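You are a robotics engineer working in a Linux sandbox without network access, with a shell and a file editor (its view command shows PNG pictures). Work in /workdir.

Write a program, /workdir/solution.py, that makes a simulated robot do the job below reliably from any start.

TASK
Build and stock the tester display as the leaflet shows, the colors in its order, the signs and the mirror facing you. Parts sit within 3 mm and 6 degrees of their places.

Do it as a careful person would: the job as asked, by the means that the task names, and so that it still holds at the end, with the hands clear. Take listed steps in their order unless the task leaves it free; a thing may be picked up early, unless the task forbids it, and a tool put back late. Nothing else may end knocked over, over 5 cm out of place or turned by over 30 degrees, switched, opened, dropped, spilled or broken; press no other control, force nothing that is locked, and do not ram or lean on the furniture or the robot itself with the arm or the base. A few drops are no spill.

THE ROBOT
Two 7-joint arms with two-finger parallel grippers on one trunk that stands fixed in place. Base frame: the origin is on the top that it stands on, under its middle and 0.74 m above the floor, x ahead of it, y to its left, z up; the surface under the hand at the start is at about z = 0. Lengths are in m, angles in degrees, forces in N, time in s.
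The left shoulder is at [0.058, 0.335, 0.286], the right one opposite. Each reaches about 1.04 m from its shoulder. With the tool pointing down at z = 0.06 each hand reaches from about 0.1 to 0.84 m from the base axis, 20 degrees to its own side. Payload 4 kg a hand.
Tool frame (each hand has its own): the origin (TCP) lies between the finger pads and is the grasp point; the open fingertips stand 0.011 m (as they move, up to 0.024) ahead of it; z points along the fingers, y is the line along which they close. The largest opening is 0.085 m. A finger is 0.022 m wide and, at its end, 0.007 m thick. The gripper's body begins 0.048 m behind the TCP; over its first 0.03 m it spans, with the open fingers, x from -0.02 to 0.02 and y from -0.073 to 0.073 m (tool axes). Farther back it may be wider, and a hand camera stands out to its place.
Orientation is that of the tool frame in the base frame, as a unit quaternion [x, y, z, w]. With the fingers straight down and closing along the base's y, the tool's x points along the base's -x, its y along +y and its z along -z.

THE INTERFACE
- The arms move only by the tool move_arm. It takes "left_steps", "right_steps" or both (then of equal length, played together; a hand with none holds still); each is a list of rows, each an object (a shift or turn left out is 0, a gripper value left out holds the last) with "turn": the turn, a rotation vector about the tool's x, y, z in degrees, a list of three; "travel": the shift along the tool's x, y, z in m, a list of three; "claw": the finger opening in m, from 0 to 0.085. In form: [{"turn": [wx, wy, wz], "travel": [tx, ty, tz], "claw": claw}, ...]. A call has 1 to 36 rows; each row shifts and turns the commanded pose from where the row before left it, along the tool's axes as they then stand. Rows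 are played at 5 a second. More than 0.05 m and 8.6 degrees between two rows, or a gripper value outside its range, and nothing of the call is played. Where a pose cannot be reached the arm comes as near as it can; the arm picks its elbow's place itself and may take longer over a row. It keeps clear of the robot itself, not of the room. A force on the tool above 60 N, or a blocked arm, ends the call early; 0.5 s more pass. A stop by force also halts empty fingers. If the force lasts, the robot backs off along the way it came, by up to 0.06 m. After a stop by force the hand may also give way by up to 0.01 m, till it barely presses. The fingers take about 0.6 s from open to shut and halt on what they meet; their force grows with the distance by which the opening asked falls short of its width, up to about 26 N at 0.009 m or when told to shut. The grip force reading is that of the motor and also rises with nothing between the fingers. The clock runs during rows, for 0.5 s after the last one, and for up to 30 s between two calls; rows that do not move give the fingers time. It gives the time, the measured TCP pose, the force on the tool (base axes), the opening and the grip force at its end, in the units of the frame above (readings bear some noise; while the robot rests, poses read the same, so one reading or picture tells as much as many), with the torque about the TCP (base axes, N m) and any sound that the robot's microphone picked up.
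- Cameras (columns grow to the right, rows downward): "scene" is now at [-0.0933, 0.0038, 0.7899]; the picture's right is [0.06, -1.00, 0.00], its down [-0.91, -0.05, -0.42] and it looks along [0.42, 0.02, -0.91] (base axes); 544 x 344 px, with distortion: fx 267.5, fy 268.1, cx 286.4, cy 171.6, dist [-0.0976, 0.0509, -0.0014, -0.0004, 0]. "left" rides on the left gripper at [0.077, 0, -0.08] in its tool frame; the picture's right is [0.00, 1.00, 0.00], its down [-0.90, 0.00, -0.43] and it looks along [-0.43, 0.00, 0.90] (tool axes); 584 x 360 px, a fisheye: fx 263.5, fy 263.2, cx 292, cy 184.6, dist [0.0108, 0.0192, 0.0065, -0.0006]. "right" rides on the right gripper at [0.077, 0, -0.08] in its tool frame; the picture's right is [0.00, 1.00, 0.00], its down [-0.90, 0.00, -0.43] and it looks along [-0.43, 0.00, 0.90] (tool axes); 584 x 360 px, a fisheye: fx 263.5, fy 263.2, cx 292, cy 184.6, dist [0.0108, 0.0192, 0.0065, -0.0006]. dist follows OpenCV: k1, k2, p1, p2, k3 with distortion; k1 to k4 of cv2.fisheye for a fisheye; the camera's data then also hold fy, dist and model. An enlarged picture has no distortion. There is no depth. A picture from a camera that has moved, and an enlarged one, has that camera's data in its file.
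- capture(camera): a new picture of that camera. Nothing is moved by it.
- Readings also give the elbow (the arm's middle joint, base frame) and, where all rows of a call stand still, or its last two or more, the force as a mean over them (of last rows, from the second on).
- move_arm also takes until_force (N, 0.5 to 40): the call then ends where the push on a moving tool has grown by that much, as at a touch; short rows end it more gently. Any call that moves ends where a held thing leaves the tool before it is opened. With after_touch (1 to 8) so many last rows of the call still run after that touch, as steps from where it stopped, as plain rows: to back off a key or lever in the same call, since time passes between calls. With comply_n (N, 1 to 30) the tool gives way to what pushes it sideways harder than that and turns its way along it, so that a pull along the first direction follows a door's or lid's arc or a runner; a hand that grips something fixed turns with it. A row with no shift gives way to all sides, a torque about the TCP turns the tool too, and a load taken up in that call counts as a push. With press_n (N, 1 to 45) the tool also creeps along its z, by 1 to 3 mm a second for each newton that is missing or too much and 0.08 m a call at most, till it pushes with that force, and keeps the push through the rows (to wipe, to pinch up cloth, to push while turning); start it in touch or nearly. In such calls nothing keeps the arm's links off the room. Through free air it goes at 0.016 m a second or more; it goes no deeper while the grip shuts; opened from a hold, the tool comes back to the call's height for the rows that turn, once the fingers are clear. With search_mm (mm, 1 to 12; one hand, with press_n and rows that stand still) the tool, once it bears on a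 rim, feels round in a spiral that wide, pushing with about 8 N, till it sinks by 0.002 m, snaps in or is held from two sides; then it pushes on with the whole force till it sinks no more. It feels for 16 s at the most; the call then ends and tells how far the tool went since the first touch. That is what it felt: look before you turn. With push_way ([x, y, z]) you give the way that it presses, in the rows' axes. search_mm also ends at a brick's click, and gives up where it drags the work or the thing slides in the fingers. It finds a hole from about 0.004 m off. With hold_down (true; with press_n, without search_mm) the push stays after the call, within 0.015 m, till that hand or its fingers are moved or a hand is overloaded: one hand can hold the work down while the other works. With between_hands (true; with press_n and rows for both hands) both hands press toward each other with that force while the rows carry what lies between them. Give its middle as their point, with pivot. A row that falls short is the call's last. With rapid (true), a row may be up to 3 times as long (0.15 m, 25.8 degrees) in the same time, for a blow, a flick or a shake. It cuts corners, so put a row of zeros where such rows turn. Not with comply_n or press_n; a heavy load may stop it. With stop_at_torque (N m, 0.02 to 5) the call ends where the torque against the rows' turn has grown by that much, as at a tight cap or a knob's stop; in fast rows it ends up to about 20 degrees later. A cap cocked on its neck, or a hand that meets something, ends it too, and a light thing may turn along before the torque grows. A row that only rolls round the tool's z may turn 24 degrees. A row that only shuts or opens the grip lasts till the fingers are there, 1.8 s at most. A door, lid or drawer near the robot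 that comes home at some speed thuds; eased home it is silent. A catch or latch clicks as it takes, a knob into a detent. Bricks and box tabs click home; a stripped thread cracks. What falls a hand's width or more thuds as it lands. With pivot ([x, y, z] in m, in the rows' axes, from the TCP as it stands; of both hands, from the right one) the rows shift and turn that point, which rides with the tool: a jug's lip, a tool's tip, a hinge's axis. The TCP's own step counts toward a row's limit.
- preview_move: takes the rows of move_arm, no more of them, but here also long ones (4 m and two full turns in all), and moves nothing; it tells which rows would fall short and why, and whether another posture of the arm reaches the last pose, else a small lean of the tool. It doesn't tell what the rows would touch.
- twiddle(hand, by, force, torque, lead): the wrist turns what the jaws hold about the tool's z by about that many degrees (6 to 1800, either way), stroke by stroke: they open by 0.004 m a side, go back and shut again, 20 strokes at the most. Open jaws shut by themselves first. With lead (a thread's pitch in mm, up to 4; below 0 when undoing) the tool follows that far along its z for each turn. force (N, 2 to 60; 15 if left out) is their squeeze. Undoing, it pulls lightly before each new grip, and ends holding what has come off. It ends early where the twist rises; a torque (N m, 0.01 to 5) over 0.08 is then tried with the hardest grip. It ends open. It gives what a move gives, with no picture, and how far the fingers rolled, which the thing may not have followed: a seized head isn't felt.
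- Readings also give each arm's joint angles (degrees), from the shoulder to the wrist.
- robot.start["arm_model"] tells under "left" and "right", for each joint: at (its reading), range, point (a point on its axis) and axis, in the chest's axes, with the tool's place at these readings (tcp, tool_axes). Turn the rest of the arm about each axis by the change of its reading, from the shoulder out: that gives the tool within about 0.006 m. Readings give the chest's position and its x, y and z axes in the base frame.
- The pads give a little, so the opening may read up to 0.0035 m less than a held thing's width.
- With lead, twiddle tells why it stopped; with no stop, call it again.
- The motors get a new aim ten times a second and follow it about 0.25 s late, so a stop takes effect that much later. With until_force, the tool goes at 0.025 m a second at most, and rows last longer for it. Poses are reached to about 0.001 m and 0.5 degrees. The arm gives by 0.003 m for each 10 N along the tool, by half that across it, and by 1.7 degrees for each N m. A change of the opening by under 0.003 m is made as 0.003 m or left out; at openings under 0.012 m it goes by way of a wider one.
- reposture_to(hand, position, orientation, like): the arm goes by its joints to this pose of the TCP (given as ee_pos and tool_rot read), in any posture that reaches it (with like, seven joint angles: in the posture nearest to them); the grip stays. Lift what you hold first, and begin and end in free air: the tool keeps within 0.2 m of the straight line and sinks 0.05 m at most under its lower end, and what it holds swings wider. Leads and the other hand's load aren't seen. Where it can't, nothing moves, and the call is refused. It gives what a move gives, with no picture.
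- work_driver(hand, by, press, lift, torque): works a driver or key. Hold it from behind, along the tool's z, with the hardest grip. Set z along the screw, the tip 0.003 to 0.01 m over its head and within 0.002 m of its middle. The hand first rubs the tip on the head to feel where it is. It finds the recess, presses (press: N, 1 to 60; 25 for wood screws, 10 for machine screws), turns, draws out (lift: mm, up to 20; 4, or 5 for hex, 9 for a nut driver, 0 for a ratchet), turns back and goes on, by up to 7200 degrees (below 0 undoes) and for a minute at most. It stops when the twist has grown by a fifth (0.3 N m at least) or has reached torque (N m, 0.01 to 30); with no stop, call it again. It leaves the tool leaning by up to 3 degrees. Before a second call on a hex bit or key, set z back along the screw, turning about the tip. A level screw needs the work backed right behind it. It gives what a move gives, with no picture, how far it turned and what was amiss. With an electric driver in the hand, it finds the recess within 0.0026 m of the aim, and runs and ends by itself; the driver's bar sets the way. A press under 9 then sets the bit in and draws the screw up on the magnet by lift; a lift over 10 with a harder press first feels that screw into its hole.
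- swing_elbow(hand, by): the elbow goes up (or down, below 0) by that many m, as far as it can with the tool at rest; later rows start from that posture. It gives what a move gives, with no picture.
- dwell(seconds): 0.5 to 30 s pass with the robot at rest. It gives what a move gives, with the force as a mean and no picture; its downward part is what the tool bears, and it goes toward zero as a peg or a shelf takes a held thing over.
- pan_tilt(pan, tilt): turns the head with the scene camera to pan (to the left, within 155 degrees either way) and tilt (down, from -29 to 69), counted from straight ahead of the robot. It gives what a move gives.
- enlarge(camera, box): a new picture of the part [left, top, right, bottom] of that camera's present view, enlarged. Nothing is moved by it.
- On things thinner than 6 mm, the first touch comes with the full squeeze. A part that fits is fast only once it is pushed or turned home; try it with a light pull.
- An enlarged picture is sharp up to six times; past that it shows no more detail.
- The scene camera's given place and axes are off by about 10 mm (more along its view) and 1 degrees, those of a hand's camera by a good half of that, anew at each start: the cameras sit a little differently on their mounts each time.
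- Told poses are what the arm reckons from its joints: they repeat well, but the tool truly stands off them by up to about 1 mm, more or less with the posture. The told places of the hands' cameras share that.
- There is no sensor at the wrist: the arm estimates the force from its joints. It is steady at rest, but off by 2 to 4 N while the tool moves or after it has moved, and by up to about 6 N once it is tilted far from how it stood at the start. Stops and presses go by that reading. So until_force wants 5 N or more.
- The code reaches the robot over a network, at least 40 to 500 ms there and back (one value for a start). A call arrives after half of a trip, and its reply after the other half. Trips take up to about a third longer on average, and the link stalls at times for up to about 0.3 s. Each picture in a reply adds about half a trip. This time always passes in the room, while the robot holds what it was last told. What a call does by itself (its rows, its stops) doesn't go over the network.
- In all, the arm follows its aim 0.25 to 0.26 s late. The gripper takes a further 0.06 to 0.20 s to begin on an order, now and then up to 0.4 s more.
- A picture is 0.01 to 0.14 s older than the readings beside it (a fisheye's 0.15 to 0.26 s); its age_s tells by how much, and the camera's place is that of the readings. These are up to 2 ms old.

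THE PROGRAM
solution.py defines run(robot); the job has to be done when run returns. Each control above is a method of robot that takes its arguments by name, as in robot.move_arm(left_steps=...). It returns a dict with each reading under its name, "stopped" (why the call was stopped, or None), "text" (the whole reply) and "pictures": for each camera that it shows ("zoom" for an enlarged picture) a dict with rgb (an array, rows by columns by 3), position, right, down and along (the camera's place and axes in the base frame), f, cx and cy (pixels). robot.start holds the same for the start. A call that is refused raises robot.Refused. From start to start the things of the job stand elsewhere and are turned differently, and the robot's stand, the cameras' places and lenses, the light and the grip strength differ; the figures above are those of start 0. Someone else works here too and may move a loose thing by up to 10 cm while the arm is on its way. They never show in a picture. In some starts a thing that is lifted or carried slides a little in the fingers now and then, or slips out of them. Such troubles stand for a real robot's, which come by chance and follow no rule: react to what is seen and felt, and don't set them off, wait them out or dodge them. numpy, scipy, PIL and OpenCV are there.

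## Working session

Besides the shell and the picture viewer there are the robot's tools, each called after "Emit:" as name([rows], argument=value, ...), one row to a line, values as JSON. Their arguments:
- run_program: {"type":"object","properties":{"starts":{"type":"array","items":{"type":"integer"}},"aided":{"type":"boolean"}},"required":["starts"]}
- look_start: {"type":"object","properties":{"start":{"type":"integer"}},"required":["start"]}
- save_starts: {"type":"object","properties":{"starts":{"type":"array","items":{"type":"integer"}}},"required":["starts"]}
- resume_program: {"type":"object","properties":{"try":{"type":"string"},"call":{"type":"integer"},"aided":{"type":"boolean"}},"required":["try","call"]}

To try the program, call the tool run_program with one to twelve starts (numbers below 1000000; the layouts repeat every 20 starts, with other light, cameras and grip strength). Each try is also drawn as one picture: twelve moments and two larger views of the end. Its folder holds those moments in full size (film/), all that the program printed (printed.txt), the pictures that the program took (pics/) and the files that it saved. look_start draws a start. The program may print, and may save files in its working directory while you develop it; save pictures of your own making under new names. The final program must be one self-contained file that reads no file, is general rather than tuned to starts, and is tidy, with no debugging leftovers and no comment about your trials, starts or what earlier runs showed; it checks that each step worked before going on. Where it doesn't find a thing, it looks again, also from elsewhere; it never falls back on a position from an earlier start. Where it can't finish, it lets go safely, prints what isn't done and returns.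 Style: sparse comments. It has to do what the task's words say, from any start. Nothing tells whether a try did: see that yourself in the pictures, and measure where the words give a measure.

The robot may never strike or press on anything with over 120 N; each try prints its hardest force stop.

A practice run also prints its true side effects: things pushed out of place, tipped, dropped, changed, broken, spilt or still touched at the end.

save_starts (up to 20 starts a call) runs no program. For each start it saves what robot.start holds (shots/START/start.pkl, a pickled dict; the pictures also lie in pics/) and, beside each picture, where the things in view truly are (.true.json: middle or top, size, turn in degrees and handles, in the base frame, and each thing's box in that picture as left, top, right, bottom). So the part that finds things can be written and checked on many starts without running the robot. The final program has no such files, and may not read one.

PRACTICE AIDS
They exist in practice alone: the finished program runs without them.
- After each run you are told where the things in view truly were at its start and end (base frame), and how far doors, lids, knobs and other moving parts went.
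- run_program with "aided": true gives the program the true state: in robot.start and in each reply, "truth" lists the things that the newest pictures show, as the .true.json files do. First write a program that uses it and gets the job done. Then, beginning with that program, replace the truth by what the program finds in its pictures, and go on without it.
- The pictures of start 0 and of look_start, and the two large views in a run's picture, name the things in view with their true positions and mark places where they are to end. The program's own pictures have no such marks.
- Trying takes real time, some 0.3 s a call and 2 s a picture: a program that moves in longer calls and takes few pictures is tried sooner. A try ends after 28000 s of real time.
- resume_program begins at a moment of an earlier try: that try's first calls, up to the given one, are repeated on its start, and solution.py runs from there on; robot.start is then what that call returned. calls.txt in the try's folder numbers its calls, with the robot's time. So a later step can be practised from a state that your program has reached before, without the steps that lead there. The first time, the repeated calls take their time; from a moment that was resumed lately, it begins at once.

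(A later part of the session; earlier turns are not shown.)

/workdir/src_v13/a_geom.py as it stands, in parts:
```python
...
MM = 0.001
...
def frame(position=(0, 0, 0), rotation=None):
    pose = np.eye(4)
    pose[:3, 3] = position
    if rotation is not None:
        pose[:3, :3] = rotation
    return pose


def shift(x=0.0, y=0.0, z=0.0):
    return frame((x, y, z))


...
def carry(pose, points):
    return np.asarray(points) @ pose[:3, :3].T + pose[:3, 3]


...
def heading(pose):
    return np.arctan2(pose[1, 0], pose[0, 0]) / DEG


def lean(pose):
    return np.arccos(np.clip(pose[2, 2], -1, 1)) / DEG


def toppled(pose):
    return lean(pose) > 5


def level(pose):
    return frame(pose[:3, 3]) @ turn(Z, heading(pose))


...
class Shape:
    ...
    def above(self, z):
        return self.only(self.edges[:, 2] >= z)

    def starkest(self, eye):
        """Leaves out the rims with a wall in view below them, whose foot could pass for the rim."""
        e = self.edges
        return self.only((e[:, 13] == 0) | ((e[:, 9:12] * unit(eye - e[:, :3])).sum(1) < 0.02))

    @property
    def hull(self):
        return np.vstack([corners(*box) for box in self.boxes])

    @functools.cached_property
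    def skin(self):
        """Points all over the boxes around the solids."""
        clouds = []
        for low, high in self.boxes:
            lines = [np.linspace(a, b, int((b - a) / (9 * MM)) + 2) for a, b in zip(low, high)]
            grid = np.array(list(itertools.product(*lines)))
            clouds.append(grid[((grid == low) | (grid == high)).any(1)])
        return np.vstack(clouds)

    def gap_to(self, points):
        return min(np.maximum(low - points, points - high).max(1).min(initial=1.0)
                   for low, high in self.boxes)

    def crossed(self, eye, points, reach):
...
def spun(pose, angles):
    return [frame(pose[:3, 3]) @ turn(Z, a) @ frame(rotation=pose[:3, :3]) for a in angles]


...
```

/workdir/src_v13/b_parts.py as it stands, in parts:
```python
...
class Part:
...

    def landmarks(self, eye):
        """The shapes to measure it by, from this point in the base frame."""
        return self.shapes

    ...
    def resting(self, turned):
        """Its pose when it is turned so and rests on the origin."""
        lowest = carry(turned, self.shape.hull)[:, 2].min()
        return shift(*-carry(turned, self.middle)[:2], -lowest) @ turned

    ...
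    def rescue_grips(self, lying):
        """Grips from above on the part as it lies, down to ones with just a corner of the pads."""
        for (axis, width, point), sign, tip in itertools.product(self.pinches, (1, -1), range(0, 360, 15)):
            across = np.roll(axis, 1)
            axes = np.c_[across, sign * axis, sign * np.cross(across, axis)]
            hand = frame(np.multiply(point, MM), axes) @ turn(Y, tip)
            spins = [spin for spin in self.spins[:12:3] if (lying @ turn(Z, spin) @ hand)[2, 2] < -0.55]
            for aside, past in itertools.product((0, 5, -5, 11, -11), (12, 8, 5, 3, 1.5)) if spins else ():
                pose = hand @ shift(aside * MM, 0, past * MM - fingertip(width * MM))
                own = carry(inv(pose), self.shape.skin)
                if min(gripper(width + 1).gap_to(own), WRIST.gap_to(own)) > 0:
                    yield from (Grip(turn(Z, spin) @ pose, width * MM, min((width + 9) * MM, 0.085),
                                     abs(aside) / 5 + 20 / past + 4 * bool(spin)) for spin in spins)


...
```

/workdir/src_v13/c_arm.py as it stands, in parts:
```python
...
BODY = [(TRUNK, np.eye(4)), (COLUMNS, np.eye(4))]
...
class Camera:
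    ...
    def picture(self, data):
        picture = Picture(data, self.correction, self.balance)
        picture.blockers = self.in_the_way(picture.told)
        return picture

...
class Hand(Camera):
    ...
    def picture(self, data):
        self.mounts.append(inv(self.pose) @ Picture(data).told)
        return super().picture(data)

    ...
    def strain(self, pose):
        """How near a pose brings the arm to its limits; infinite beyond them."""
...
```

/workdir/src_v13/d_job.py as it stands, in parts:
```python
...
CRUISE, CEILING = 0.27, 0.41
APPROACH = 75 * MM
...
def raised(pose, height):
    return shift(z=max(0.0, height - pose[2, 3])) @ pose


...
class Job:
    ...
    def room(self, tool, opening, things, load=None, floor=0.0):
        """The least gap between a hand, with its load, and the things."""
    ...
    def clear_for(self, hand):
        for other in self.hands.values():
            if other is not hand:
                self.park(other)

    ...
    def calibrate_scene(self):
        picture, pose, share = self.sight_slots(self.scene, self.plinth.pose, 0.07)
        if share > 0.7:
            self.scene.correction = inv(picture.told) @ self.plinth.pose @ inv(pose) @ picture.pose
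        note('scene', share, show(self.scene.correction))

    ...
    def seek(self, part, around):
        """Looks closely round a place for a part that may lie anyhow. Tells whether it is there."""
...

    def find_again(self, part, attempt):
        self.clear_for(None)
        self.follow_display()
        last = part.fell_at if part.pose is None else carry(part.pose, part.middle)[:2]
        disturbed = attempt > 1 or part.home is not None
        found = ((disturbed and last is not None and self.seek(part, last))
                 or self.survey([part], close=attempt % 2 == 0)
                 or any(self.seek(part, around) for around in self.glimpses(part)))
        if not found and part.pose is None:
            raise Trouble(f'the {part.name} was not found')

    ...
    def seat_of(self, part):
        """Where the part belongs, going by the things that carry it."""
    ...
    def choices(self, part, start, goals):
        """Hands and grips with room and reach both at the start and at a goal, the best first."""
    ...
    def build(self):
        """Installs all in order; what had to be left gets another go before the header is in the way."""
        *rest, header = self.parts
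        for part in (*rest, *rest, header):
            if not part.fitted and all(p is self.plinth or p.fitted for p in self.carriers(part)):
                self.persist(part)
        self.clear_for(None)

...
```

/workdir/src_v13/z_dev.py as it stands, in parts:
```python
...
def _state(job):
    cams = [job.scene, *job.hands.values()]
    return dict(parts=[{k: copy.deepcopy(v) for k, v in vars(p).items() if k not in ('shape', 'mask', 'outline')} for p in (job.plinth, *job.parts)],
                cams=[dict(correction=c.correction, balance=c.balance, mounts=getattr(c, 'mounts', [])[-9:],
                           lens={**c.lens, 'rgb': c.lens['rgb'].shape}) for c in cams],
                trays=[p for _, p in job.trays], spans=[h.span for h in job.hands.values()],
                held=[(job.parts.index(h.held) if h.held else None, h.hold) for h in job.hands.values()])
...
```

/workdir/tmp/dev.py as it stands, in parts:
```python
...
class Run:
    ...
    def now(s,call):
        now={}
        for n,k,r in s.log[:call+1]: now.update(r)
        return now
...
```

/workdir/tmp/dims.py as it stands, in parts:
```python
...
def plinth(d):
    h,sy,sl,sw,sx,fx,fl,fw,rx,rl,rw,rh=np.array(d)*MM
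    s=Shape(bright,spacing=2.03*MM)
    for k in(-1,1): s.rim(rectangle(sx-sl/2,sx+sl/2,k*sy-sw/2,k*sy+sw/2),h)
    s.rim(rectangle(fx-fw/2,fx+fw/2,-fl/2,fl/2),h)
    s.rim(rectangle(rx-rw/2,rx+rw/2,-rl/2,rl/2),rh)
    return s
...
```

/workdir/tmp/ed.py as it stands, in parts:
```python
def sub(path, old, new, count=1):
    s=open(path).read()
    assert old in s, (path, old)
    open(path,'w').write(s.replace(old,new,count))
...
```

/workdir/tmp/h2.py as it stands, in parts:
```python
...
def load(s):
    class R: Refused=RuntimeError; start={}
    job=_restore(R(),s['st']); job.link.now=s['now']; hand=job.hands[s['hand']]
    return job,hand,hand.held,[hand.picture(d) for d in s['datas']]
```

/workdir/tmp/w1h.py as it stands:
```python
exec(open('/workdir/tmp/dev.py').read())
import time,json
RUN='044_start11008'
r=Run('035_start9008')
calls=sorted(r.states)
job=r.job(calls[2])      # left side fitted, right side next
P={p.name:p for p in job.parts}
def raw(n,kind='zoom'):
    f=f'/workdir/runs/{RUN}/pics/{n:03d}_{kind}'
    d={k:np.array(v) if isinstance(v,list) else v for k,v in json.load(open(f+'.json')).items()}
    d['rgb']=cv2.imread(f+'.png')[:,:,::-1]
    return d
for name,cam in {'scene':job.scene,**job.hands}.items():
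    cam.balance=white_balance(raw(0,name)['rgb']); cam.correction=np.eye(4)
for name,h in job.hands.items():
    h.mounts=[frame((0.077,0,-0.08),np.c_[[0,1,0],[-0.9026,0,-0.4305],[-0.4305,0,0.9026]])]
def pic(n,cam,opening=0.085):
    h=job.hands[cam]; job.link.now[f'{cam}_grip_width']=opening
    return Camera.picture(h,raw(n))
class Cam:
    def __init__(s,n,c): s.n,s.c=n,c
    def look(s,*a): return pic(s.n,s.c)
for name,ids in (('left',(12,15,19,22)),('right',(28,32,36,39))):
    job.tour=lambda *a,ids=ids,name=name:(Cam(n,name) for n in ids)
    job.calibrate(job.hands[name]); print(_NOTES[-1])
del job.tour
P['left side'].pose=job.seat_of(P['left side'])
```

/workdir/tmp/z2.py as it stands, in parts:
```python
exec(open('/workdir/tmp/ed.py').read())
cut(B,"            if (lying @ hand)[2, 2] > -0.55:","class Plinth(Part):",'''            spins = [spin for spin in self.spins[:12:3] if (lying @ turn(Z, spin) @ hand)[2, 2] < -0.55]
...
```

```bash
cd /workdir && cat > tmp/w4.py <<'E'
exec(open('/workdir/tmp/w1h.py').read())
part=P['right side']; part.home=part.pose
pose=pickle.load(open('tmp/w1.pkl','rb'))
way=[w for w in part.lying if lean(pose@inv(w))<20][0]
c=pose@frame(part.middle)@inv(way); flat=level(c)@way@frame(-part.middle); flat=shift(z=job.plinth.pose[2,3]+0.022-carry(flat,part.shape.hull)[:,2].min())@flat
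things=job.things(part)+BODY+job.trays
for nm,start in (('tilted',pose),('flat',flat)):
    print(nm,heading(start))
    for g in part.rescue_grips(start):
        tool=start@g.pose
        gaps=[job.room(tool@shift(z=-b),o,things) for b,o in ((0,g.width),(0,g.opening),(APPROACH,g.opening))]
        if min(gaps)>0.0003:
            st=[max(h.strain(tool),h.strain(raised(tool,CRUISE))) for h in job.hands.values()]
            if min(st)<np.inf: print('  ',g.width,round(g.awkward,1),'lean',round(180-lean(tool)),'head',round(heading(tool)),np.array(gaps)/MM,np.array(st))
E
timeout 560 python tmp/w4.py
```

```text
left 0.9976303317535545 [-3.88  1.68 -8.75 -0.17  0.33  0.17] [287.61  10.67   0.12   0.     0.     0.07]
right 0.9976303317535545 [  2.03  -3.1  -16.09   0.02  -0.1    0.36] [287.84   9.79  -0.11   0.     0.    -0.32]
tilted -4.350398437710719
   0.055 8.9 lean 13 head 86 [ 2.04  3.82 42.67] [inf  0.]
   0.055 15.5 lean 13 head 86 [ 3.54  5.32 44.17] [inf  0.]
   0.055 6.7 lean 3 head 86 [ 0.96  2.91 49.02] [inf  0.]
   0.055 13.3 lean 3 head 86 [ 2.46  4.41 50.52] [inf  0.]
   0.055 7.7 lean 3 head 86 [ 1.37  3.31 49.41] [inf  0.]
   0.055 14.3 lean 3 head 86 [ 2.87  4.81 50.91] [inf  0.]
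   0.055 7.7 lean 3 head 86 [ 0.96  2.91 49.02] [inf  0.]
   0.055 14.3 lean 3 head 86 [ 2.46  4.   50.52] [inf  0.]
   0.055 8.9 lean 3 head 86 [ 1.77  3.31 49.41] [inf  0.]
   0.055 15.5 lean 3 head 86 [ 2.87  4.81 50.91] [inf  0.]
   0.055 8.9 lean 3 head 86 [ 0.56  2.5  48.63] [inf  0.]
   0.055 15.5 lean 3 head 86 [ 2.06  4.   50.13] [inf  0.]
   0.055 13.3 lean 18 head 85 [ 1.23  1.27 38.79] [ inf 0.62]
   0.055 7.7 lean 18 head 85 [ 0.4   2.2  37.29] [ inf 0.59]
   0.055 14.3 lean 18 head 85 [ 1.9   3.66 38.79] [ inf 0.59]
   0.055 6.2 lean 18 head 85 [ 0.83  2.86 37.9 ] [ inf 0.57]
   0.055 8.9 lean 18 head 85 [ 2.83  3.06 39.9 ] [ inf 0.56]
   0.055 15.5 lean 18 head 85 [ 3.7   3.97 41.4 ] [ inf 0.55]
   0.055 14.3 lean 33 head 85 [ 0.69  2.72 28.91] [ inf 0.67]
   0.055 6.2 lean 33 head 85 [ 1.18  2.45 30.07] [inf 0.7]
   0.055 8.9 lean 33 head 85 [ 2.59  3.82 31.51] [ inf 0.73]
   0.055 15.5 lean 33 head 85 [ 4.04  3.82 31.51] [ inf 0.75]
   0.055 14.3 lean 33 head -95 [ 0.69  2.72 28.91] [0.   2.75]
   0.055 6.2 lean 33 head -95 [ 1.18  2.45 30.07] [0.   2.88]
   0.055 8.9 lean 33 head -95 [ 2.59  3.82 31.51] [0.   2.86]
   0.055 15.5 lean 33 head -95 [ 4.04  3.82 31.51] [0.   2.85]
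   0.055 13.3 lean 18 head -95 [ 1.23  1.27 38.79] [ 0. inf]
   0.055 7.7 lean 18 head -95 [ 0.4   2.2  37.29] [ 0. inf]
   0.055 14.3 lean 18 head -95 [ 1.9   3.66 38.79] [ 0. inf]
   0.055 6.2 lean 18 head -95 [ 0.83  2.86 37.9 ] [ 0. inf]
   0.055 8.9 lean 18 head -95 [ 2.83  3.06 39.9 ] [ 0. inf]
   0.055 15.5 lean 18 head -95 [ 3.7   3.97 41.4 ] [ 0. inf]
   0.055 6.7 lean 3 head -94 [ 0.96  2.91 49.02] [ 0. inf]
   0.055 13.3 lean 3 head -94 [ 2.46  4.41 50.52] [ 0. inf]
   0.055 7.7 lean 3 head -94 [ 0.96  2.91 49.02] [ 0. inf]
   0.055 14.3 lean 3 head -94 [ 2.46  4.   50.52] [ 0. inf]
   0.055 7.7 lean 3 head -94 [ 1.37  3.31 49.41] [ 0. inf]
   0.055 14.3 lean 3 head -94 [ 2.87  4.81 50.91] [ 0. inf]
   0.055 8.9 lean 3 head -94 [ 0.56  2.5  48.63] [ 0. inf]
   0.055 15.5 lean 3 head -94 [ 2.06  4.   50.13] [ 0. inf]
   0.055 8.9 lean 3 head -94 [ 1.77  3.31 49.41] [ 0. inf]
   0.055 15.5 lean 3 head -94 [ 2.87  4.81 50.91] [ 0. inf]
   0.055 13.3 lean 13 head -94 [ 1.62  3.4  42.31] [0.01  inf]
   0.055 14.3 lean 13 head -94 [ 1.62  3.4  42.31] [ 0. inf]
   0.055 8.9 lean 13 head -94 [ 2.04  3.82 42.67] [ 0. inf]
   0.055 15.5 lean 13 head -94 [ 3.54  5.32 44.17] [ 0. inf]
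   0.055 7.7 lean 28 head -94 [ 0.87  0.87 30.39] [1.75  inf]
   0.055 14.3 lean 28 head -94 [ 0.87  1.39 31.89] [1.77  inf]
   0.055 6.2 lean 28 head -94 [ 0.37  2.01 32.37] [1.75  inf]
   0.055 8.9 lean 28 head -94 [ 2.37  3.5  34.08] [1.76  inf]
   0.055 15.5 lean 28 head -94 [ 3.5   4.82 35.17] [1.77  inf]
   0.055 6.2 lean 43 head -93 [ 0.34  1.42 22.73] [2.07  inf]
   0.055 8.9 lean 43 head -93 [ 2.33  2.46 22.92] [2.13  inf]
   0.055 15.5 lean 43 head -93 [ 2.83  2.46 24.42] [2.17  inf]
   0.055 13.3 lean 13 head 86 [ 1.05  1.62 40.67] [inf  0.]
   0.055 6.7 lean 3 head 86 [ 0.56  2.5  48.63] [inf  0.]
   0.055 13.3 lean 3 head 86 [ 2.06  3.6  49.74] [inf  0.]
   0.055 7.7 lean 3 head 86 [ 0.56  2.5  48.63] [inf  0.]
   0.055 14.3 lean 3 head 86 [ 2.06  4.   50.13] [inf  0.]
   0.055 8.9 lean 3 head 86 [ 0.96  2.91 49.02] [inf  0.]
   0.055 15.5 lean 3 head 86 [ 2.46  4.41 50.52] [inf  0.]
   0.055 14.3 lean 18 head 85 [ 0.38  2.45 38.05] [ inf 0.65]
   0.055 8.9 lean 18 head 85 [ 1.58  3.34 38.56] [ inf 0.63]
   0.055 15.5 lean 18 head 85 [ 2.81  4.84 40.06] [ inf 0.62]
   0.055 8.9 lean 33 head 85 [ 1.88  3.26 30.26] [ inf 0.67]
   0.055 15.5 lean 33 head 85 [ 3.26  3.87 31.76] [inf 0.7]
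   0.055 7.7 lean 33 head -95 [ 0.46  0.52 29.64] [ 0. inf]
   0.055 14.3 lean 33 head -95 [ 0.52  0.63 29.64] [ 0. inf]
   0.055 8.9 lean 33 head -95 [ 1.88  3.26 30.26] [0.   2.57]
   0.055 15.5 lean 33 head -95 [ 3.26  3.87 31.76] [0.   2.55]
   0.055 14.3 lean 18 head -95 [ 0.38  2.45 38.05] [0.   3.94]
   0.055 8.9 lean 18 head -95 [ 1.58  3.34 38.56] [0. 4.]
   0.055 15.5 lean 18 head -95 [ 2.81  4.84 40.06] [0.   3.99]
   0.055 6.7 lean 3 head -94 [ 0.56  2.5  48.63] [ 0. inf]
   0.055 13.3 lean 3 head -94 [ 2.06  3.6  49.74] [ 0. inf]
   0.055 7.7 lean 3 head -94 [ 0.56  2.5  48.63] [ 0. inf]
   0.055 14.3 lean 3 head -94 [ 2.06  4.   50.13] [ 0. inf]
   0.055 8.9 lean 3 head -94 [ 0.96  2.91 49.02] [ 0. inf]
   0.055 15.5 lean 3 head -94 [ 2.46  4.41 50.52] [ 0. inf]
   0.055 13.3 lean 13 head -94 [ 1.05  1.62 40.67] [ 0. inf]
   0.055 14.3 lean 28 head -94 [ 0.49  2.07 32.35] [1.73  inf]
   0.055 8.9 lean 28 head -94 [ 1.99  3.98 32.82] [1.72  inf]
   0.055 15.5 lean 28 head -94 [ 3.49  3.98 32.82] [1.73  inf]
   0.055 6.2 lean 43 head -93 [ 1.8   0.31 22.33] [2.01  inf]
   0.055 8.9 lean 43 head -93 [ 1.86  0.31 23.98] [2.07  inf]
   0.055 15.5 lean 43 head -93 [ 3.03  0.31 25.48] [2.11  inf]
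   0.08 15.5 lean 43 head 87 [0.32 0.32 3.35] [1.08  inf]
   0.08 8.9 lean 28 head 86 [ 1.44  3.41 25.76] [3.3 0. ]
   0.08 15.5 lean 28 head 86 [ 2.94  4.18 25.76] [3.29 0.  ]
   0.08 8.9 lean 13 head 86 [ 0.45  2.42 43.37] [inf  0.]
   0.08 15.5 lean 13 head 86 [ 1.95  3.92 43.37] [inf  0.]
   0.08 14.3 lean 3 head 86 [ 0.31  2.29 49.9 ] [inf  0.]
   0.08 15.5 lean 3 head 86 [ 0.31  1.88 49.9 ] [inf  0.]
   0.08 14.3 lean 3 head -94 [ 0.31  2.29 49.9 ] [ 0. inf]
   0.08 15.5 lean 3 head -94 [ 0.31  1.88 49.9 ] [ 0. inf]
   0.08 8.9 lean 13 head -94 [ 0.45  2.42 43.37] [ 0. inf]
   0.08 15.5 lean 13 head -94 [ 1.95  3.92 43.37] [ 0. inf]
   0.08 8.9 lean 28 head -94 [ 1.44  3.41 37.97] [1.34  inf]
   0.08 15.5 lean 28 head -94 [ 2.94  4.18 39.47] [1.35  inf]
   0.08 8.9 lean 43 head -93 [ 1.48  3.45 35.55] [1.15  inf]
   0.08 15.5 lean 43 head -93 [ 2.98  4.1  35.55] [1.16  inf]
   0.07200000000000001 8.9 lean 29 head 174 [2.39 2.58 0.64] [0. 0.]
   0.07200000000000001 15.5 lean 29 head 174 [2.58 2.66 0.64] [0. 0.]
   0.07200000000000001 13.3 lean 14 head 175 [ 0.51  1.25 57.89] [0. 0.]
   0.07200000000000001 13.3 lean 3 head 176 [ 1.24  3.93 65.44] [0. 0.]
   0.07200000000000001 14.3 lean 3 head 176 [ 1.24  3.93 65.44] [0. 0.]
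   0.07200000000000001 15.5 lean 3 head 176 [ 1.37  4.06 65.44] [0. 0.]
   0.07200000000000001 8.9 lean 16 head 176 [ 0.48  3.03 59.44] [0. 0.]
   0.07200000000000001 15.5 lean 16 head 176 [ 1.98  4.53 60.31] [0. 0.]
   0.07200000000000001 8.9 lean 31 head 177 [ 0.87  3.3  47.46] [0.27 0.43]
   0.07200000000000001 15.5 lean 31 head 177 [ 2.14  4.8  48.55] [0.27 0.43]
   0.07200000000000001 8.9 lean 46 head 178 [ 0.98  3.35 37.44] [1.05 1.42]
   0.07200000000000001 15.5 lean 46 head 178 [ 2.14  4.85 38.49] [1.05 1.41]
   0.07200000000000001 13.3 lean 3 head -4 [ 1.24  3.93 65.44] [0. 0.]
   0.07200000000000001 14.3 lean 3 head -4 [ 1.24  3.93 65.44] [0. 0.]
   0.07200000000000001 15.5 lean 3 head -4 [ 1.37  4.06 65.44] [0. 0.]
   0.07200000000000001 13.3 lean 14 head -5 [ 0.51  1.25 66.1 ] [0.64 2.16]
   0.07200000000000001 8.9 lean 29 head -6 [2.39 2.58 0.64] [2.52 3.9 ]
   0.07200000000000001 15.5 lean 29 head -6 [2.58 2.66 0.64] [2.5  3.89]
   0.07200000000000001 8.9 lean 31 head -3 [ 0.87  3.07 47.46] [0. 0.]
   0.07200000000000001 15.5 lean 31 head -3 [ 2.14  3.93 48.55] [0. 0.]
   0.07200000000000001 8.9 lean 16 head -4 [ 0.48  3.03 59.44] [0. 0.]
   0.07200000000000001 15.5 lean 16 head -4 [ 1.98  4.53 60.31] [0. 0.]
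   0.044 13.3 lean 14 head 175 [ 0.67  1.35 44.09] [0. 0.]
   0.044 14.3 lean 14 head 175 [ 0.67  1.98 48.89] [0. 0.]
   0.044 8.9 lean 14 head 175 [ 1.34  2.65 50.43] [0. 0.]
   0.044 15.5 lean 14 head 175 [ 2.84  3.75 51.93] [0. 0.]
   0.044 13.3 lean 3 head 176 [ 1.75  2.75 74.43] [0. 0.]
   0.044 14.3 lean 3 head 176 [ 1.75  2.88 74.43] [0. 0.]
   0.044 14.3 lean 3 head 176 [ 1.62  2.75 74.3 ] [0. 0.]
   0.044 8.9 lean 3 head 176 [ 0.38  1.51 73.06] [0. 0.]
   0.044 15.5 lean 3 head 176 [ 1.88  3.01 74.56] [0. 0.]
   0.044 15.5 lean 3 head 176 [ 1.5   2.62 74.3 ] [0. 0.]
   0.044 13.3 lean 16 head 176 [ 0.44  1.42 56.73] [0. 0.]
   0.044 14.3 lean 16 head 176 [ 0.44  1.42 58.6 ] [0. 0.]
   0.044 8.9 lean 16 head 176 [ 1.36  2.34 58.52] [0. 0.]
   0.044 15.5 lean 16 head 176 [ 2.86  3.84 59.15] [0. 0.]
   0.044 8.9 lean 31 head 177 [ 2.05  2.91 47.33] [0.03 0.28]
   0.044 15.5 lean 31 head 177 [ 3.07  4.41 48.83] [0.03 0.29]
   0.044 6.2 lean 46 head 178 [ 0.38  1.18 36.56] [0.9 1.4]
   0.044 8.9 lean 46 head 178 [ 2.38  3.18 37.1 ] [0.9 1.4]
   0.044 15.5 lean 46 head 178 [ 3.88  4.11 38.6 ] [0.9 1.4]
   0.044 13.3 lean 3 head -4 [ 1.75  2.75 74.43] [0. 0.]
   0.044 14.3 lean 3 head -4 [ 1.62  2.75 74.3 ] [0. 0.]
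   0.044 14.3 lean 3 head -4 [ 1.75  2.88 74.43] [0.   0.02]
   0.044 15.5 lean 3 head -4 [ 1.5   2.62 74.3 ] [0. 0.]
   0.044 8.9 lean 3 head -4 [ 0.38  1.51 73.06] [0.   0.17]
   0.044 15.5 lean 3 head -4 [ 1.88  3.01 74.56] [0.   0.14]
   0.044 13.3 lean 14 head -5 [ 0.67  1.35 52.56] [0.93 2.74]
   0.044 14.3 lean 14 head -5 [ 0.67  1.98 57.56] [0.84 2.64]
   0.044 8.9 lean 14 head -5 [ 1.34  2.65 63.56] [0.76 2.55]
   0.044 15.5 lean 14 head -5 [ 2.84  3.75 63.56] [0.75 2.52]
   0.044 8.9 lean 31 head -3 [ 2.05  2.91 47.33] [0. 0.]
   0.044 15.5 lean 31 head -3 [ 3.07  4.41 48.83] [0. 0.]
   0.044 13.3 lean 16 head -4 [ 0.44  1.42 56.73] [0. 0.]
   0.044 14.3 lean 16 head -4 [ 0.44  1.42 58.6 ] [0. 0.]
   0.044 8.9 lean 16 head -4 [ 1.36  2.34 58.52] [0. 0.]
   0.044 15.5 lean 16 head -4 [ 2.86  3.84 59.15] [0. 0.]
   0.058 15.5 lean 29 head 174 [ 1.55  3.75 33.52] [0. 0.]
   0.058 14.3 lean 14 head 175 [ 1.01  1.21 59.67] [0. 0.]
   0.058 15.5 lean 14 head 175 [ 1.37  3.37 61.84] [0. 0.]
   0.058 13.3 lean 3 head 176 [ 0.86  2.69 49.99] [0. 0.]
   0.058 14.3 lean 3 head 176 [ 0.86  2.69 49.9 ] [0. 0.]
   0.058 15.5 lean 3 head 176 [ 0.73  2.56 49.9 ] [0. 0.]
   0.058 8.9 lean 31 head 177 [ 2.3   2.3  29.22] [0.58 0.68]
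   0.058 15.5 lean 31 head 177 [ 2.3   2.3  30.21] [0.58 0.69]
   0.058 6.2 lean 46 head 178 [ 1.4   2.53 18.03] [1.22 1.49]
   0.058 8.9 lean 46 head 178 [ 2.53  2.53 19.51] [1.22 1.49]
   0.058 15.5 lean 46 head 178 [ 2.53  2.53 21.01] [1.22 1.49]
   0.058 13.3 lean 3 head -4 [ 0.86  2.69 49.99] [0. 0.]
   0.058 14.3 lean 3 head -4 [ 0.86  2.69 49.9 ] [0. 0.]
   0.058 15.5 lean 3 head -4 [ 0.73  2.56 49.9 ] [0. 0.]
   0.058 14.3 lean 14 head -5 [ 1.01  1.21 59.67] [0.   1.18]
   0.058 15.5 lean 14 head -5 [ 1.37  3.37 61.84] [0.   1.06]
   0.058 15.5 lean 29 head -6 [ 1.55  3.75 33.52] [2.01 3.25]
   0.058 6.2 lean 46 head -2 [ 1.4   2.53 18.03] [0. 0.]
   0.058 8.9 lean 46 head -2 [ 2.53  2.53 19.51] [0. 0.]
   0.058 15.5 lean 46 head -2 [ 2.53  2.53 21.01] [0. 0.]
   0.058 8.9 lean 31 head -3 [ 2.3   2.3  29.22] [0. 0.]
   0.058 15.5 lean 31 head -3 [ 2.3   2.3  30.21] [0. 0.]
flat -4.394798220690744
   0.055 8.9 lean 15 head 86 [ 0.66  1.44 40.37] [4.08 0.  ]
   0.055 15.5 lean 15 head 86 [ 1.44  1.44 41.87] [4.11 0.  ]
   0.055 13.3 lean 0 head 86 [ 1.5   3.57 52.57] [inf  0.]
   0.055 14.3 lean 0 head 86 [ 1.5   3.57 52.57] [inf  0.]
   0.055 14.3 lean 0 head 86 [ 1.5   3.57 52.57] [inf  0.]
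   0.055 15.5 lean 0 head 86 [ 1.5   3.57 52.57] [inf  0.]
   0.055 15.5 lean 0 head 86 [ 1.5   3.57 52.57] [inf  0.]
   0.055 14.3 lean 15 head 86 [ 0.63  1.86 39.89] [ inf 0.25]
   0.055 8.9 lean 15 head 86 [ 0.3   2.21 40.63] [ inf 0.22]
   0.055 15.5 lean 15 head 86 [ 1.8   2.87 42.13] [ inf 0.22]
   0.055 8.9 lean 30 head 86 [ 0.38  2.14 32.47] [ inf 0.76]
   0.055 15.5 lean 30 head 86 [ 1.88  3.01 33.04] [ inf 0.78]
   0.055 8.9 lean 30 head -94 [ 0.38  2.14 32.47] [0.   3.35]
   0.055 15.5 lean 30 head -94 [ 1.88  3.01 33.04] [0.   3.33]
   0.055 14.3 lean 15 head -94 [ 0.63  1.86 39.89] [ 0. inf]
   0.055 8.9 lean 15 head -94 [ 0.3   2.21 40.63] [ 0. inf]
   0.055 15.5 lean 15 head -94 [ 1.8   2.87 42.13] [ 0. inf]
   0.055 13.3 lean 0 head -94 [ 1.5   3.57 52.57] [ 0. inf]
   0.055 14.3 lean 0 head -94 [ 1.5   3.57 52.57] [ 0. inf]
   0.055 14.3 lean 0 head -94 [ 1.5   3.57 52.57] [ 0. inf]
   0.055 15.5 lean 0 head -94 [ 1.5   3.57 52.57] [ 0. inf]
   0.055 15.5 lean 0 head -94 [ 1.5   3.57 52.57] [ 0. inf]
   0.055 8.9 lean 15 head -94 [ 0.66  1.73 40.37] [0.31  inf]
   0.055 15.5 lean 15 head -94 [ 1.79  3.06 41.87] [0.3 inf]
   0.055 8.9 lean 30 head -94 [ 1.08  1.81 32.4 ] [1.6 inf]
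   0.055 15.5 lean 30 head -94 [ 2.36  2.39 32.8 ] [1.62  inf]
   0.055 13.3 lean 0 head 86 [ 1.5   3.57 52.57] [inf  0.]
   0.055 14.3 lean 0 head 86 [ 1.5   3.57 52.57] [inf  0.]
   0.055 15.5 lean 0 head 86 [ 1.5   3.57 52.57] [inf  0.]
   0.055 8.9 lean 15 head 86 [ 0.7   2.16 40.04] [ inf 0.29]
   0.055 15.5 lean 15 head 86 [ 1.55  2.96 41.54] [ inf 0.28]
   0.055 8.9 lean 30 head 86 [ 1.15  2.5  31.33] [ inf 0.72]
   0.055 15.5 lean 30 head 86 [ 2.14  2.51 32.83] [ inf 0.74]
   0.055 8.9 lean 30 head -94 [ 1.15  2.5  31.33] [0.   3.09]
   0.055 15.5 lean 30 head -94 [ 2.14  2.51 32.83] [0.   3.07]
   0.055 8.9 lean 15 head -94 [ 0.7   2.16 40.04] [ 0. inf]
   0.055 15.5 lean 15 head -94 [ 1.55  2.96 41.54] [ 0. inf]
   0.055 13.3 lean 0 head -94 [ 1.5   3.57 52.57] [ 0. inf]
   0.055 14.3 lean 0 head -94 [ 1.5   3.57 52.57] [ 0. inf]
   0.055 15.5 lean 0 head -94 [ 1.5   3.57 52.57] [ 0. inf]
   0.055 15.5 lean 30 head -94 [ 1.76  3.69 30.93] [1.61  inf]
   0.08 8.9 lean 30 head 86 [ 0.72  2.69 21.58] [3.19 0.  ]
   0.08 15.5 lean 30 head 86 [ 2.22  4.19 21.58] [3.18 0.  ]
   0.08 8.9 lean 15 head 86 [ 0.48  2.45 43.76] [inf  0.]
   0.08 15.5 lean 15 head 86 [ 1.98  3.95 43.76] [inf  0.]
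   0.08 14.3 lean 0 head 86 [ 1.5   3.47 52.47] [inf  0.]
   0.08 15.5 lean 0 head 86 [ 1.5   3.47 52.47] [inf  0.]
   0.08 14.3 lean 0 head -94 [ 1.5   3.47 52.47] [ 0. inf]
   0.08 15.5 lean 0 head -94 [ 1.5   3.47 52.47] [ 0. inf]
   0.08 8.9 lean 15 head -94 [ 0.48  2.45 43.76] [0.17  inf]
   0.08 15.5 lean 15 head -94 [ 1.98  3.95 43.76] [0.16  inf]
   0.08 8.9 lean 30 head -94 [ 0.72  2.69 37.62] [1.1 inf]
   0.08 15.5 lean 30 head -94 [ 2.22  4.19 39.12] [1.11  inf]
   0.08 8.9 lean 45 head -94 [ 0.71  2.68 35.91] [1.12  inf]
   0.08 15.5 lean 45 head -94 [ 2.21  4.18 35.91] [1.12  inf]
   0.07200000000000001 13.3 lean 0 head 176 [ 1.5   4.6  61.88] [0. 0.]
   0.07200000000000001 14.3 lean 0 head 176 [ 1.5   4.6  61.88] [0. 0.]
   0.07200000000000001 15.5 lean 0 head 176 [ 1.5   4.6  61.88] [0. 0.]
   0.07200000000000001 8.9 lean 15 head 176 [ 0.58  2.91 61.67] [0. 0.]
   0.07200000000000001 15.5 lean 15 head 176 [ 1.2   4.41 61.88] [0. 0.]
   0.07200000000000001 8.9 lean 30 head 176 [ 1.01  2.54 49.66] [0.4  0.11]
   0.07200000000000001 15.5 lean 30 head 176 [ 1.27  4.04 50.65] [0.4  0.11]
   0.07200000000000001 8.9 lean 45 head 176 [ 1.11  2.   36.33] [1.23 1.14]
   0.07200000000000001 15.5 lean 45 head 176 [ 1.84  3.5  37.11] [1.23 1.13]
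   0.07200000000000001 13.3 lean 0 head -4 [ 1.5   4.6  61.88] [0. 0.]
   0.07200000000000001 14.3 lean 0 head -4 [ 1.5   4.6  61.88] [0. 0.]
   0.07200000000000001 15.5 lean 0 head -4 [ 1.5   4.6  61.88] [0. 0.]
   0.07200000000000001 8.9 lean 30 head -4 [ 1.01  2.54 49.66] [0. 0.]
   0.07200000000000001 15.5 lean 30 head -4 [ 1.27  4.04 50.65] [0. 0.]
   0.07200000000000001 8.9 lean 15 head -4 [ 0.58  2.91 61.67] [0. 0.]
   0.07200000000000001 15.5 lean 15 head -4 [ 1.2   4.41 61.88] [0. 0.]
   0.044 15.5 lean 15 head 176 [ 1.59  3.12 47.36] [0. 0.]
   0.044 13.3 lean 0 head 176 [ 1.5   3.03 78.03] [0. 0.]
   0.044 14.3 lean 0 head 176 [ 1.5   3.03 78.03] [0. 0.]
   0.044 14.3 lean 0 head 176 [ 1.5   3.03 78.03] [0. 0.]
   0.044 15.5 lean 0 head 176 [ 1.5   3.03 78.03] [0. 0.]
   0.044 15.5 lean 0 head 176 [ 1.5   3.03 78.03] [0. 0.]
   0.044 8.9 lean 15 head 176 [ 1.01  1.23 60.34] [0. 0.]
   0.044 15.5 lean 15 head 176 [ 1.2   2.73 61.58] [0. 0.]
   0.044 8.9 lean 30 head 176 [ 1.66  1.66 48.83] [0.15 0.  ]
   0.044 15.5 lean 30 head 176 [ 1.66  2.25 49.69] [0.16 0.  ]
   0.044 8.9 lean 45 head 176 [ 2.15  2.16 38.81] [1.08 1.1 ]
   0.044 15.5 lean 45 head 176 [ 2.16  2.16 39.45] [1.08 1.1 ]
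   0.044 13.3 lean 0 head -4 [ 1.5   3.03 78.03] [0. 0.]
   0.044 14.3 lean 0 head -4 [ 1.5   3.03 78.03] [0. 0.]
   0.044 14.3 lean 0 head -4 [ 1.5   3.03 78.03] [0.   0.01]
   0.044 15.5 lean 0 head -4 [ 1.5   3.03 78.03] [0. 0.]
   0.044 15.5 lean 0 head -4 [ 1.5   3.03 78.03] [0.   0.12]
   0.044 15.5 lean 15 head -4 [ 1.59  3.12 55.03] [1.21 2.31]
   0.044 8.9 lean 30 head -4 [ 1.66  1.66 48.83] [0. 0.]
   0.044 15.5 lean 30 head -4 [ 1.66  2.25 49.69] [0. 0.]
   0.044 8.9 lean 15 head -4 [ 1.01  1.23 60.34] [0. 0.]
   0.044 15.5 lean 15 head -4 [ 1.2   2.73 61.58] [0. 0.]
   0.058 8.9 lean 30 head 176 [ 0.47  2.7  29.75] [0. 0.]
   0.058 15.5 lean 30 head 176 [ 1.97  3.35 29.75] [0. 0.]
   0.058 14.3 lean 15 head 176 [ 0.69  1.79 60.87] [0. 0.]
   0.058 8.9 lean 15 head 176 [ 0.35  2.58 61.  ] [0. 0.]
   0.058 15.5 lean 15 head 176 [ 1.85  2.93 61.88] [0. 0.]
   0.058 13.3 lean 0 head 176 [ 1.5   3.73 52.73] [0. 0.]
   0.058 14.3 lean 0 head 176 [ 1.5   3.73 52.73] [0. 0.]
   0.058 15.5 lean 0 head 176 [ 1.5   3.73 52.73] [0. 0.]
   0.058 8.9 lean 30 head 176 [ 0.96  2.51 30.08] [0.71 0.39]
   0.058 15.5 lean 30 head 176 [ 2.46  2.51 31.05] [0.71 0.4 ]
   0.058 8.9 lean 45 head 176 [ 1.04  2.3  20.77] [1.4  1.23]
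   0.058 15.5 lean 45 head 176 [ 2.3   2.3  22.18] [1.4  1.23]
   0.058 13.3 lean 0 head -4 [ 1.5   3.73 52.73] [0. 0.]
   0.058 14.3 lean 0 head -4 [ 1.5   3.73 52.73] [0. 0.]
   0.058 15.5 lean 0 head -4 [ 1.5   3.73 52.73] [0. 0.]
   0.058 14.3 lean 15 head -4 [ 0.69  1.79 60.87] [0.29 1.06]
   0.058 8.9 lean 15 head -4 [ 0.35  2.58 61.  ] [0.19 0.96]
   0.058 15.5 lean 15 head -4 [ 1.85  2.93 61.88] [0.17 0.94]
   0.058 8.9 lean 30 head -4 [ 0.47  2.7  29.75] [2.48 3.04]
   0.058 15.5 lean 30 head -4 [ 1.97  3.35 29.75] [2.47 3.03]
   0.058 8.9 lean 45 head -4 [ 1.04  2.3  20.77] [0. 0.]
   0.058 15.5 lean 45 head -4 [ 2.3   2.3  22.18] [0. 0.]
   0.058 8.9 lean 30 head -4 [ 0.96  2.51 30.08] [0. 0.]
   0.058 15.5 lean 30 head -4 [ 2.46  2.51 31.05] [0. 0.]
```

```bash
cd /workdir && for d in runs/*; do if ! grep -q "_DROP\|RESUME=" $d/solution.py 2>/dev/null; then grep -h "left the fingers" $d/printed.txt 2>/dev/null | head -3 | sed "s|^|$(basename $d) |"; fi; done | cut -c1-110; ls runs | wc -l
```

```text
020_start1004 Setback: the pot 2 left the fingers.
026_start6017 Setback: the pot 2 left the fingers.
031_start7013 Setback: the tester tier left the fingers.
031_start7013 Setback: the pot 1 left the fingers.
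031_start7015 Setback: the tester tier left the fingers.
032_start8004 Setback: the tester tier left the fingers.
032_start8004 Setback: the pot 3 left the fingers.
032_start8004 Setback: the pot 3 left the fingers.
032_start8011 Setback: the pot 3 left the fingers.
035_start9000 Setback: the tester tier left the fingers.
035_start9009 Setback: the pot tier left the fingers.
035_start9016 Setback: the right side left the fingers.
043_start10001 Setback: the pot 2 left the fingers.
044_start11008 Setback: the right side left the fingers.
044_start11016 Setback: the pot tier left the fingers.
152
```

```bash
cd /workdir && python tmp/z4.py 044
```

```text
(no output)
```

View /workdir/tmp/a.png

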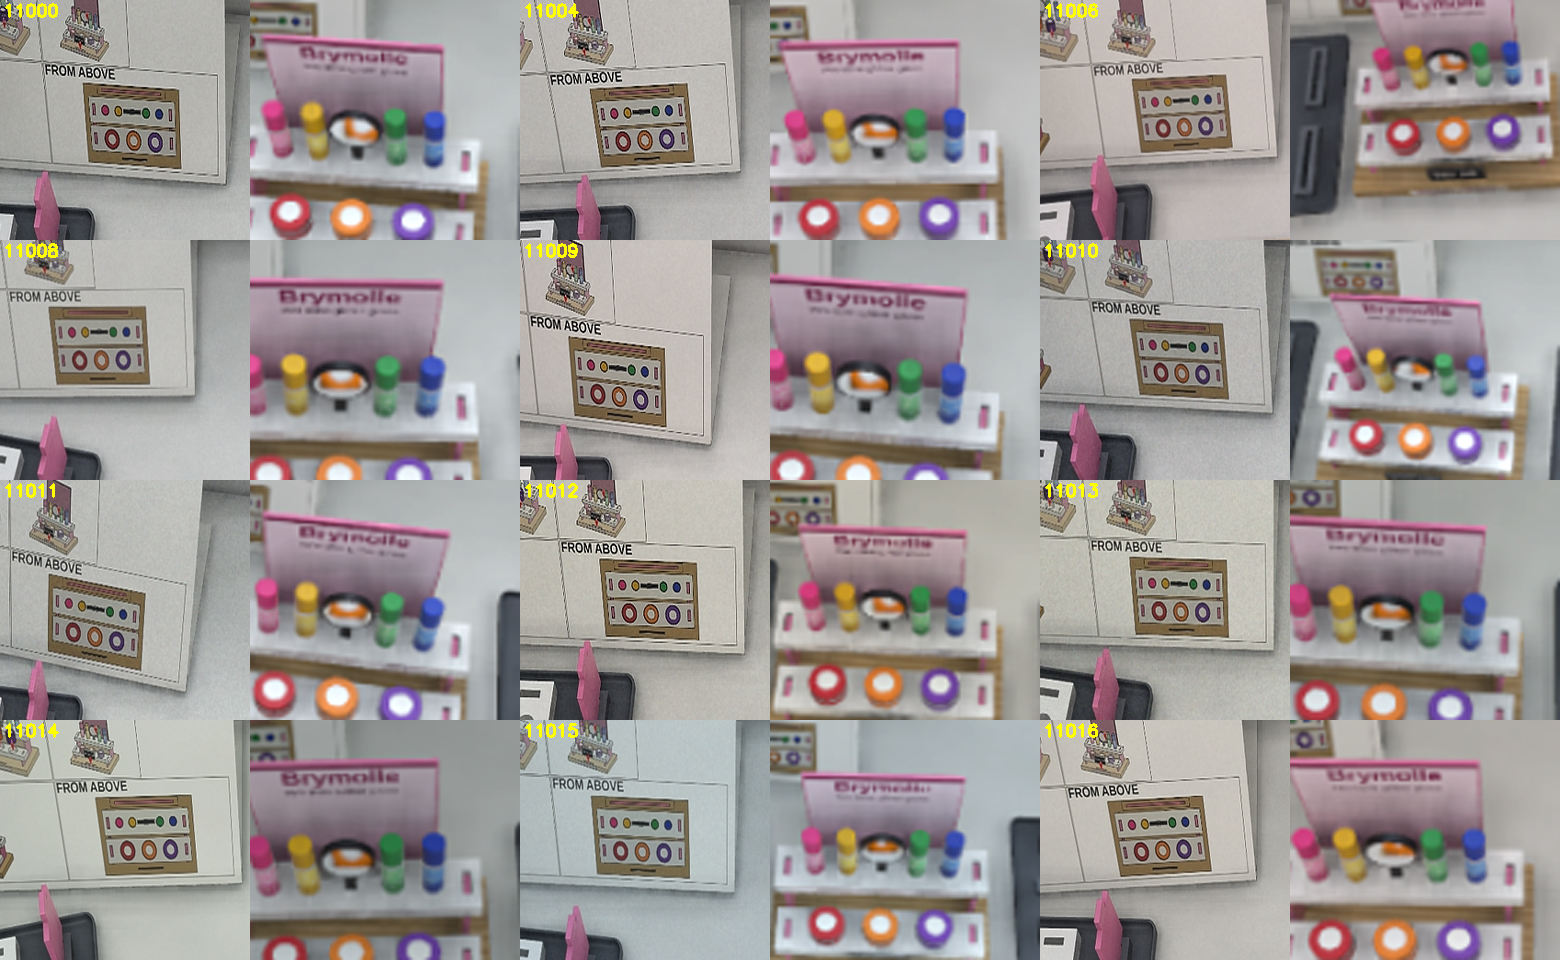

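```bash
cd /workdir; for d in runs/0[23]*; do if [ -f $d/notes.txt ] && ! grep -q "_DROP\|RESUME=" $d/solution.py; then python - $d <<'E'
import sys,re
d=sys.argv[1]; cur=None
for l in open(d+'/notes.txt'):
    if l.startswith('== install'): cur=l.split("'")[1]
    m=re.match(r'\s+hold ([\d.]+) \[(.*)\]',l)
    if m:
        v=[float(x) for x in m.group(2).split()]
        if abs(v[2])>2.2 or abs(v[0])>3: print(d[5:],cur,v[:3],v[4])
E
fi; done | head -90
```

```text
020_start1005 right side [-0.45, -0.32, 4.82] 0.2
020_start1005 pot 1 [0.66, 0.25, 3.71] -0.11
020_start1013 pot tier [0.95, 0.01, 5.51] 0.05
020_start1013 mirror [0.42, 0.24, 5.28] -0.22
020_start1013 small sign [-0.11, 0.12, 3.82] -0.06
020_start1014 header sign [0.03, 0.76, 2.83] -0.08
020_start1015 left side [-0.17, -0.76, 3.61] 0.19
020_start1015 right side [2.15, 0.09, 6.2] -0.17
020_start1015 small sign [-0.11, 0.29, 6.24] -0.22
020_start1015 header sign [0.11, 1.05, 2.75] 0.26
020_start1017 left side [-0.17, 0.05, 6.0] 0.1
020_start1017 pot tier [0.08, -0.06, 3.58] -0.1
020_start1017 small sign [0.24, 0.26, 3.79] -0.1
020_start1017 header sign [-0.01, 1.1, -3.1] 0.02
020_start1019 header sign [-0.02, -0.02, -2.3] -0.05
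026_start2004 header sign [-0.41, 0.35, 3.94] 0.12
026_start4012 header sign [0.81, 0.84, -5.72] -0.41
026_start4012 header sign [0.66, -0.11, -2.44] -0.14
026_start5018 right side [-1.06, 0.09, 2.62] 0.04
026_start6015 left side [1.12, 0.11, 2.54] -0.2
026_start6015 mirror [0.05, 0.38, 5.29] -0.31
026_start6015 small sign [-0.13, 0.06, 4.04] -0.17
026_start6015 header sign [-0.7, 0.16, 3.93] 0.19
026_start6017 tester tier [0.11, -0.07, 5.97] -0.32
026_start6017 pot 3 [-0.9, 0.35, 6.37] 1.61
026_start6017 header sign [0.09, 0.86, 2.86] 0.09
031_start7000 pot 2 [0.59, 0.1, 3.07] -1.15
031_start7010 header sign [-0.74, 0.28, 2.41] 0.16
031_start7012 pot tier [-0.02, -0.06, 4.36] 0.05
031_start7013 right side [-0.01, 0.15, 7.27] 0.07
031_start7013 header sign [0.6, 0.17, -2.96] -0.14
031_start7014 tester 2 [0.14, 0.17, 4.47] -0.36
031_start7015 tester 2 [-0.23, 0.15, 2.45] -0.01
031_start7015 pot 3 [1.77, 0.05, 4.59] -0.11
033_start8004 small sign [0.52, 0.07, 4.81] -0.21
033_start8004 small sign [0.68, -0.1, 2.61] -0.46
033_start8011 left side [-0.75, -0.0, 4.27] 1.2
035_start9000 pot 3 [-0.23, 0.01, 3.32] 0.38
035_start9004 right side [-0.43, -0.21, 4.82] -0.57
035_start9004 tester 3 [-0.43, 0.83, 3.01] -0.11
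035_start9004 small sign [0.02, 0.15, 3.69] -0.28
035_start9004 header sign [-0.03, 0.11, -3.49] -0.26
035_start9009 left side [0.98, 0.21, 7.32] 0.05
035_start9010 header sign [-0.58, 0.28, 2.95] 0.16
035_start9011 small sign [0.12, 0.2, 4.93] -0.17
035_start9012 tester tier [0.07, -0.04, 5.38] -0.14
035_start9013 tester 2 [-0.34, -0.67, 2.78] -0.16
035_start9014 pot tier [0.12, -0.01, 3.49] -0.18
```

```bash
cd /workdir && cat tmp/ed.py && cat > tmp/e14.py <<'E'
exec(open('/workdir/tmp/ed.py').read())
sub(B, "@ hand)[2, 2] < -0.55]", "@ hand)[2, 2] < -0.45]")
sub(B, '''    def landmarks(self, eye):
        """The shapes to measure it by, from this point in the base frame."""
''', '''    @property
    def undisturbed(self):
        """Whether it was never taken, or seems to stand again where it was taken from."""
        if self.home is None:
            return True
        return (self.pose is not None and not toppled(self.home)
                and np.linalg.norm(carry(self.pose, self.middle) - carry(self.home, self.middle)) < 15 * MM)

    def landmarks(self, eye):
        """The shapes to measure it by, from this point in the base frame."""
''')
sub(J, '''    def find_again(self, part, attempt):
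        self.clear_for(None)
''', '''    def find_again(self, part, attempt):
        """Seeks the part as one that may lie anyhow; an undisturbed one every other time as upright."""
        self.clear_for(None)
''')
sub(J, '''        disturbed = attempt > 1 or part.home is not None
        found = ((disturbed and last is not None and self.seek(part, last))
''', '''        upright = part.undisturbed and attempt % 2
        found = ((not upright and last is not None and self.seek(part, last))
''')
sub(J, '''        """Installs all in order; what had to be left gets another go before the header is in the way."""
        *rest, header = self.parts
        for part in (*rest, *rest, header):
''', '''        """Installs all in order. What had to be left gets another go at the end of its step,
        and a last one before the header is in the way."""
        *steps, last = [list(step) * 2 for _, step in itertools.groupby(self.parts, type)]
        for part in itertools.chain(*steps, self.parts[:-1], last):
''')
E
python tmp/e14.py && diff -r src src_v13; cat > tmp/w5.py <<'E'
exec(open('/workdir/tmp/w1h.py').read())
job.scene.look=lambda *a: Camera.picture(job.scene,raw(43)); job.calibrate_scene(); print(_NOTES[-1])
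for name,cam in {'scene':job.scene,**job.hands}.items():
    cam.lens=raw(0,name)
os.makedirs('runs/fake11008',exist_ok=True)
pickle.dump({82:dict(_state(job),now={k:v for k,v in job.link.now.items() if k not in ('pictures','truth')})},open('runs/fake11008/states.pkl','wb'))
part=P['right side']; part.home=part.pose
pose=pickle.load(open('tmp/w1.pkl','rb')); part.pose=pose
t=time.time()
got=list(itertools.islice(job.choices(part,pose,[job.seat_of(part)]),4))
print([(h.name,g.width,round(g.awkward,1),round(180-lean(s@g.pose)),round(heading(s@g.pose))) for h,s,g,e in got],round(time.time()-t))
for y in (0,):
    spot=job.plinth.pose@shift(0.16,y)
    ways = [spot @ part.resting(p) for way in part.lying for p in spun(way, range(0, 360, 45))]
    places = [p for p in ways if any(job.choices(part, p, [job.seat_of(part)]))]
    got=list(itertools.islice(job.choices(part,pose,places),2))
    print(round(y,2),len(places),[(round(heading(p)),round(p[2,1])) for p in places],len(got),[(h.name,g.width,round(g.awkward,1),round(180-lean(s@g.pose)),round(heading(s@g.pose))) for h,s,g,e in got],round(time.time()-t),flush=True)
E
python tmp/w5.py; cat runs/044_start11008/pics/000_left.json
```

```text
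def sub(path, old, new, count=1):
    s=open(path).read()
    assert old in s, (path, old)
    open(path,'w').write(s.replace(old,new,count))
def cut(path, a, b, new):
    s=open(path).read()
    i=s.index(a); k=s.index(b,i) if b else len(s)
    open(path,'w').write(s[:i]+new+s[k:])
A,B,C,L,J,D=[f'/workdir/src/{n}.py' for n in ('a_geom','b_parts','c_arm','c_look','d_job','z_dev')]
diff -r src/b_parts.py src_v13/b_parts.py
140,147d139
<     @property
<     def undisturbed(self):
<         """Whether it was never taken, or seems to stand again where it was taken from."""
<         if self.home is None:
<             return True
<         return (self.pose is not None and not toppled(self.home)
<                 and np.linalg.norm(carry(self.pose, self.middle) - carry(self.home, self.middle)) < 15 * MM)
< 
189c181
<             spins = [spin for spin in self.spins[:12:3] if (lying @ turn(Z, spin) @ hand)[2, 2] < -0.45]
---
>             spins = [spin for spin in self.spins[:12:3] if (lying @ turn(Z, spin) @ hand)[2, 2] < -0.55]
diff -r src/d_job.py src_v13/d_job.py
317d316
<         """Seeks the part as one that may lie anyhow; an undisturbed one every other time as upright."""
321,322c320,321
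<         upright = part.undisturbed and attempt % 2
<         found = ((not upright and last is not None and self.seek(part, last))
---
>         disturbed = attempt > 1 or part.home is not None
>         found = ((disturbed and last is not None and self.seek(part, last))
692,695c691,693
<         """Installs all in order. What had to be left gets another go at the end of its step,
<         and a last one before the header is in the way."""
<         *steps, last = [list(step) * 2 for _, step in itertools.groupby(self.parts, type)]
<         for part in itertools.chain(*steps, self.parts[:-1], last):
---
>         """Installs all in order; what had to be left gets another go before the header is in the way."""
>         *rest, header = self.parts
>         for part in (*rest, *rest, header):
left 0.9976303317535545 [-3.88  1.68 -8.75 -0.17  0.33  0.17] [287.61  10.67   0.12   0.     0.     0.07]
right 0.9976303317535545 [  2.03  -3.1  -16.09   0.02  -0.1    0.36] [287.84   9.79  -0.11   0.     0.    -0.32]
scene 1.0 [-3.16  2.92  3.18  0.05  0.93  0.54]
[] 3
0 2 [(-90, 1), (0, 1)] 0 [] 51
{"position": [0.4652, 0.0317, 0.4211], "right": [0.0, 1.0, 0.0006], "down": [0.9027, -0.0002, 0.4303], "along": [0.4303, 0.0006, -0.9027], "f": 263.5, "cx": 292.0, "cy": 184.6, "fy": 263.2, "dist": [0.0108, 0.0192, 0.0065, -0.0006], "model": "fisheye", "age_s": 0.187}
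```

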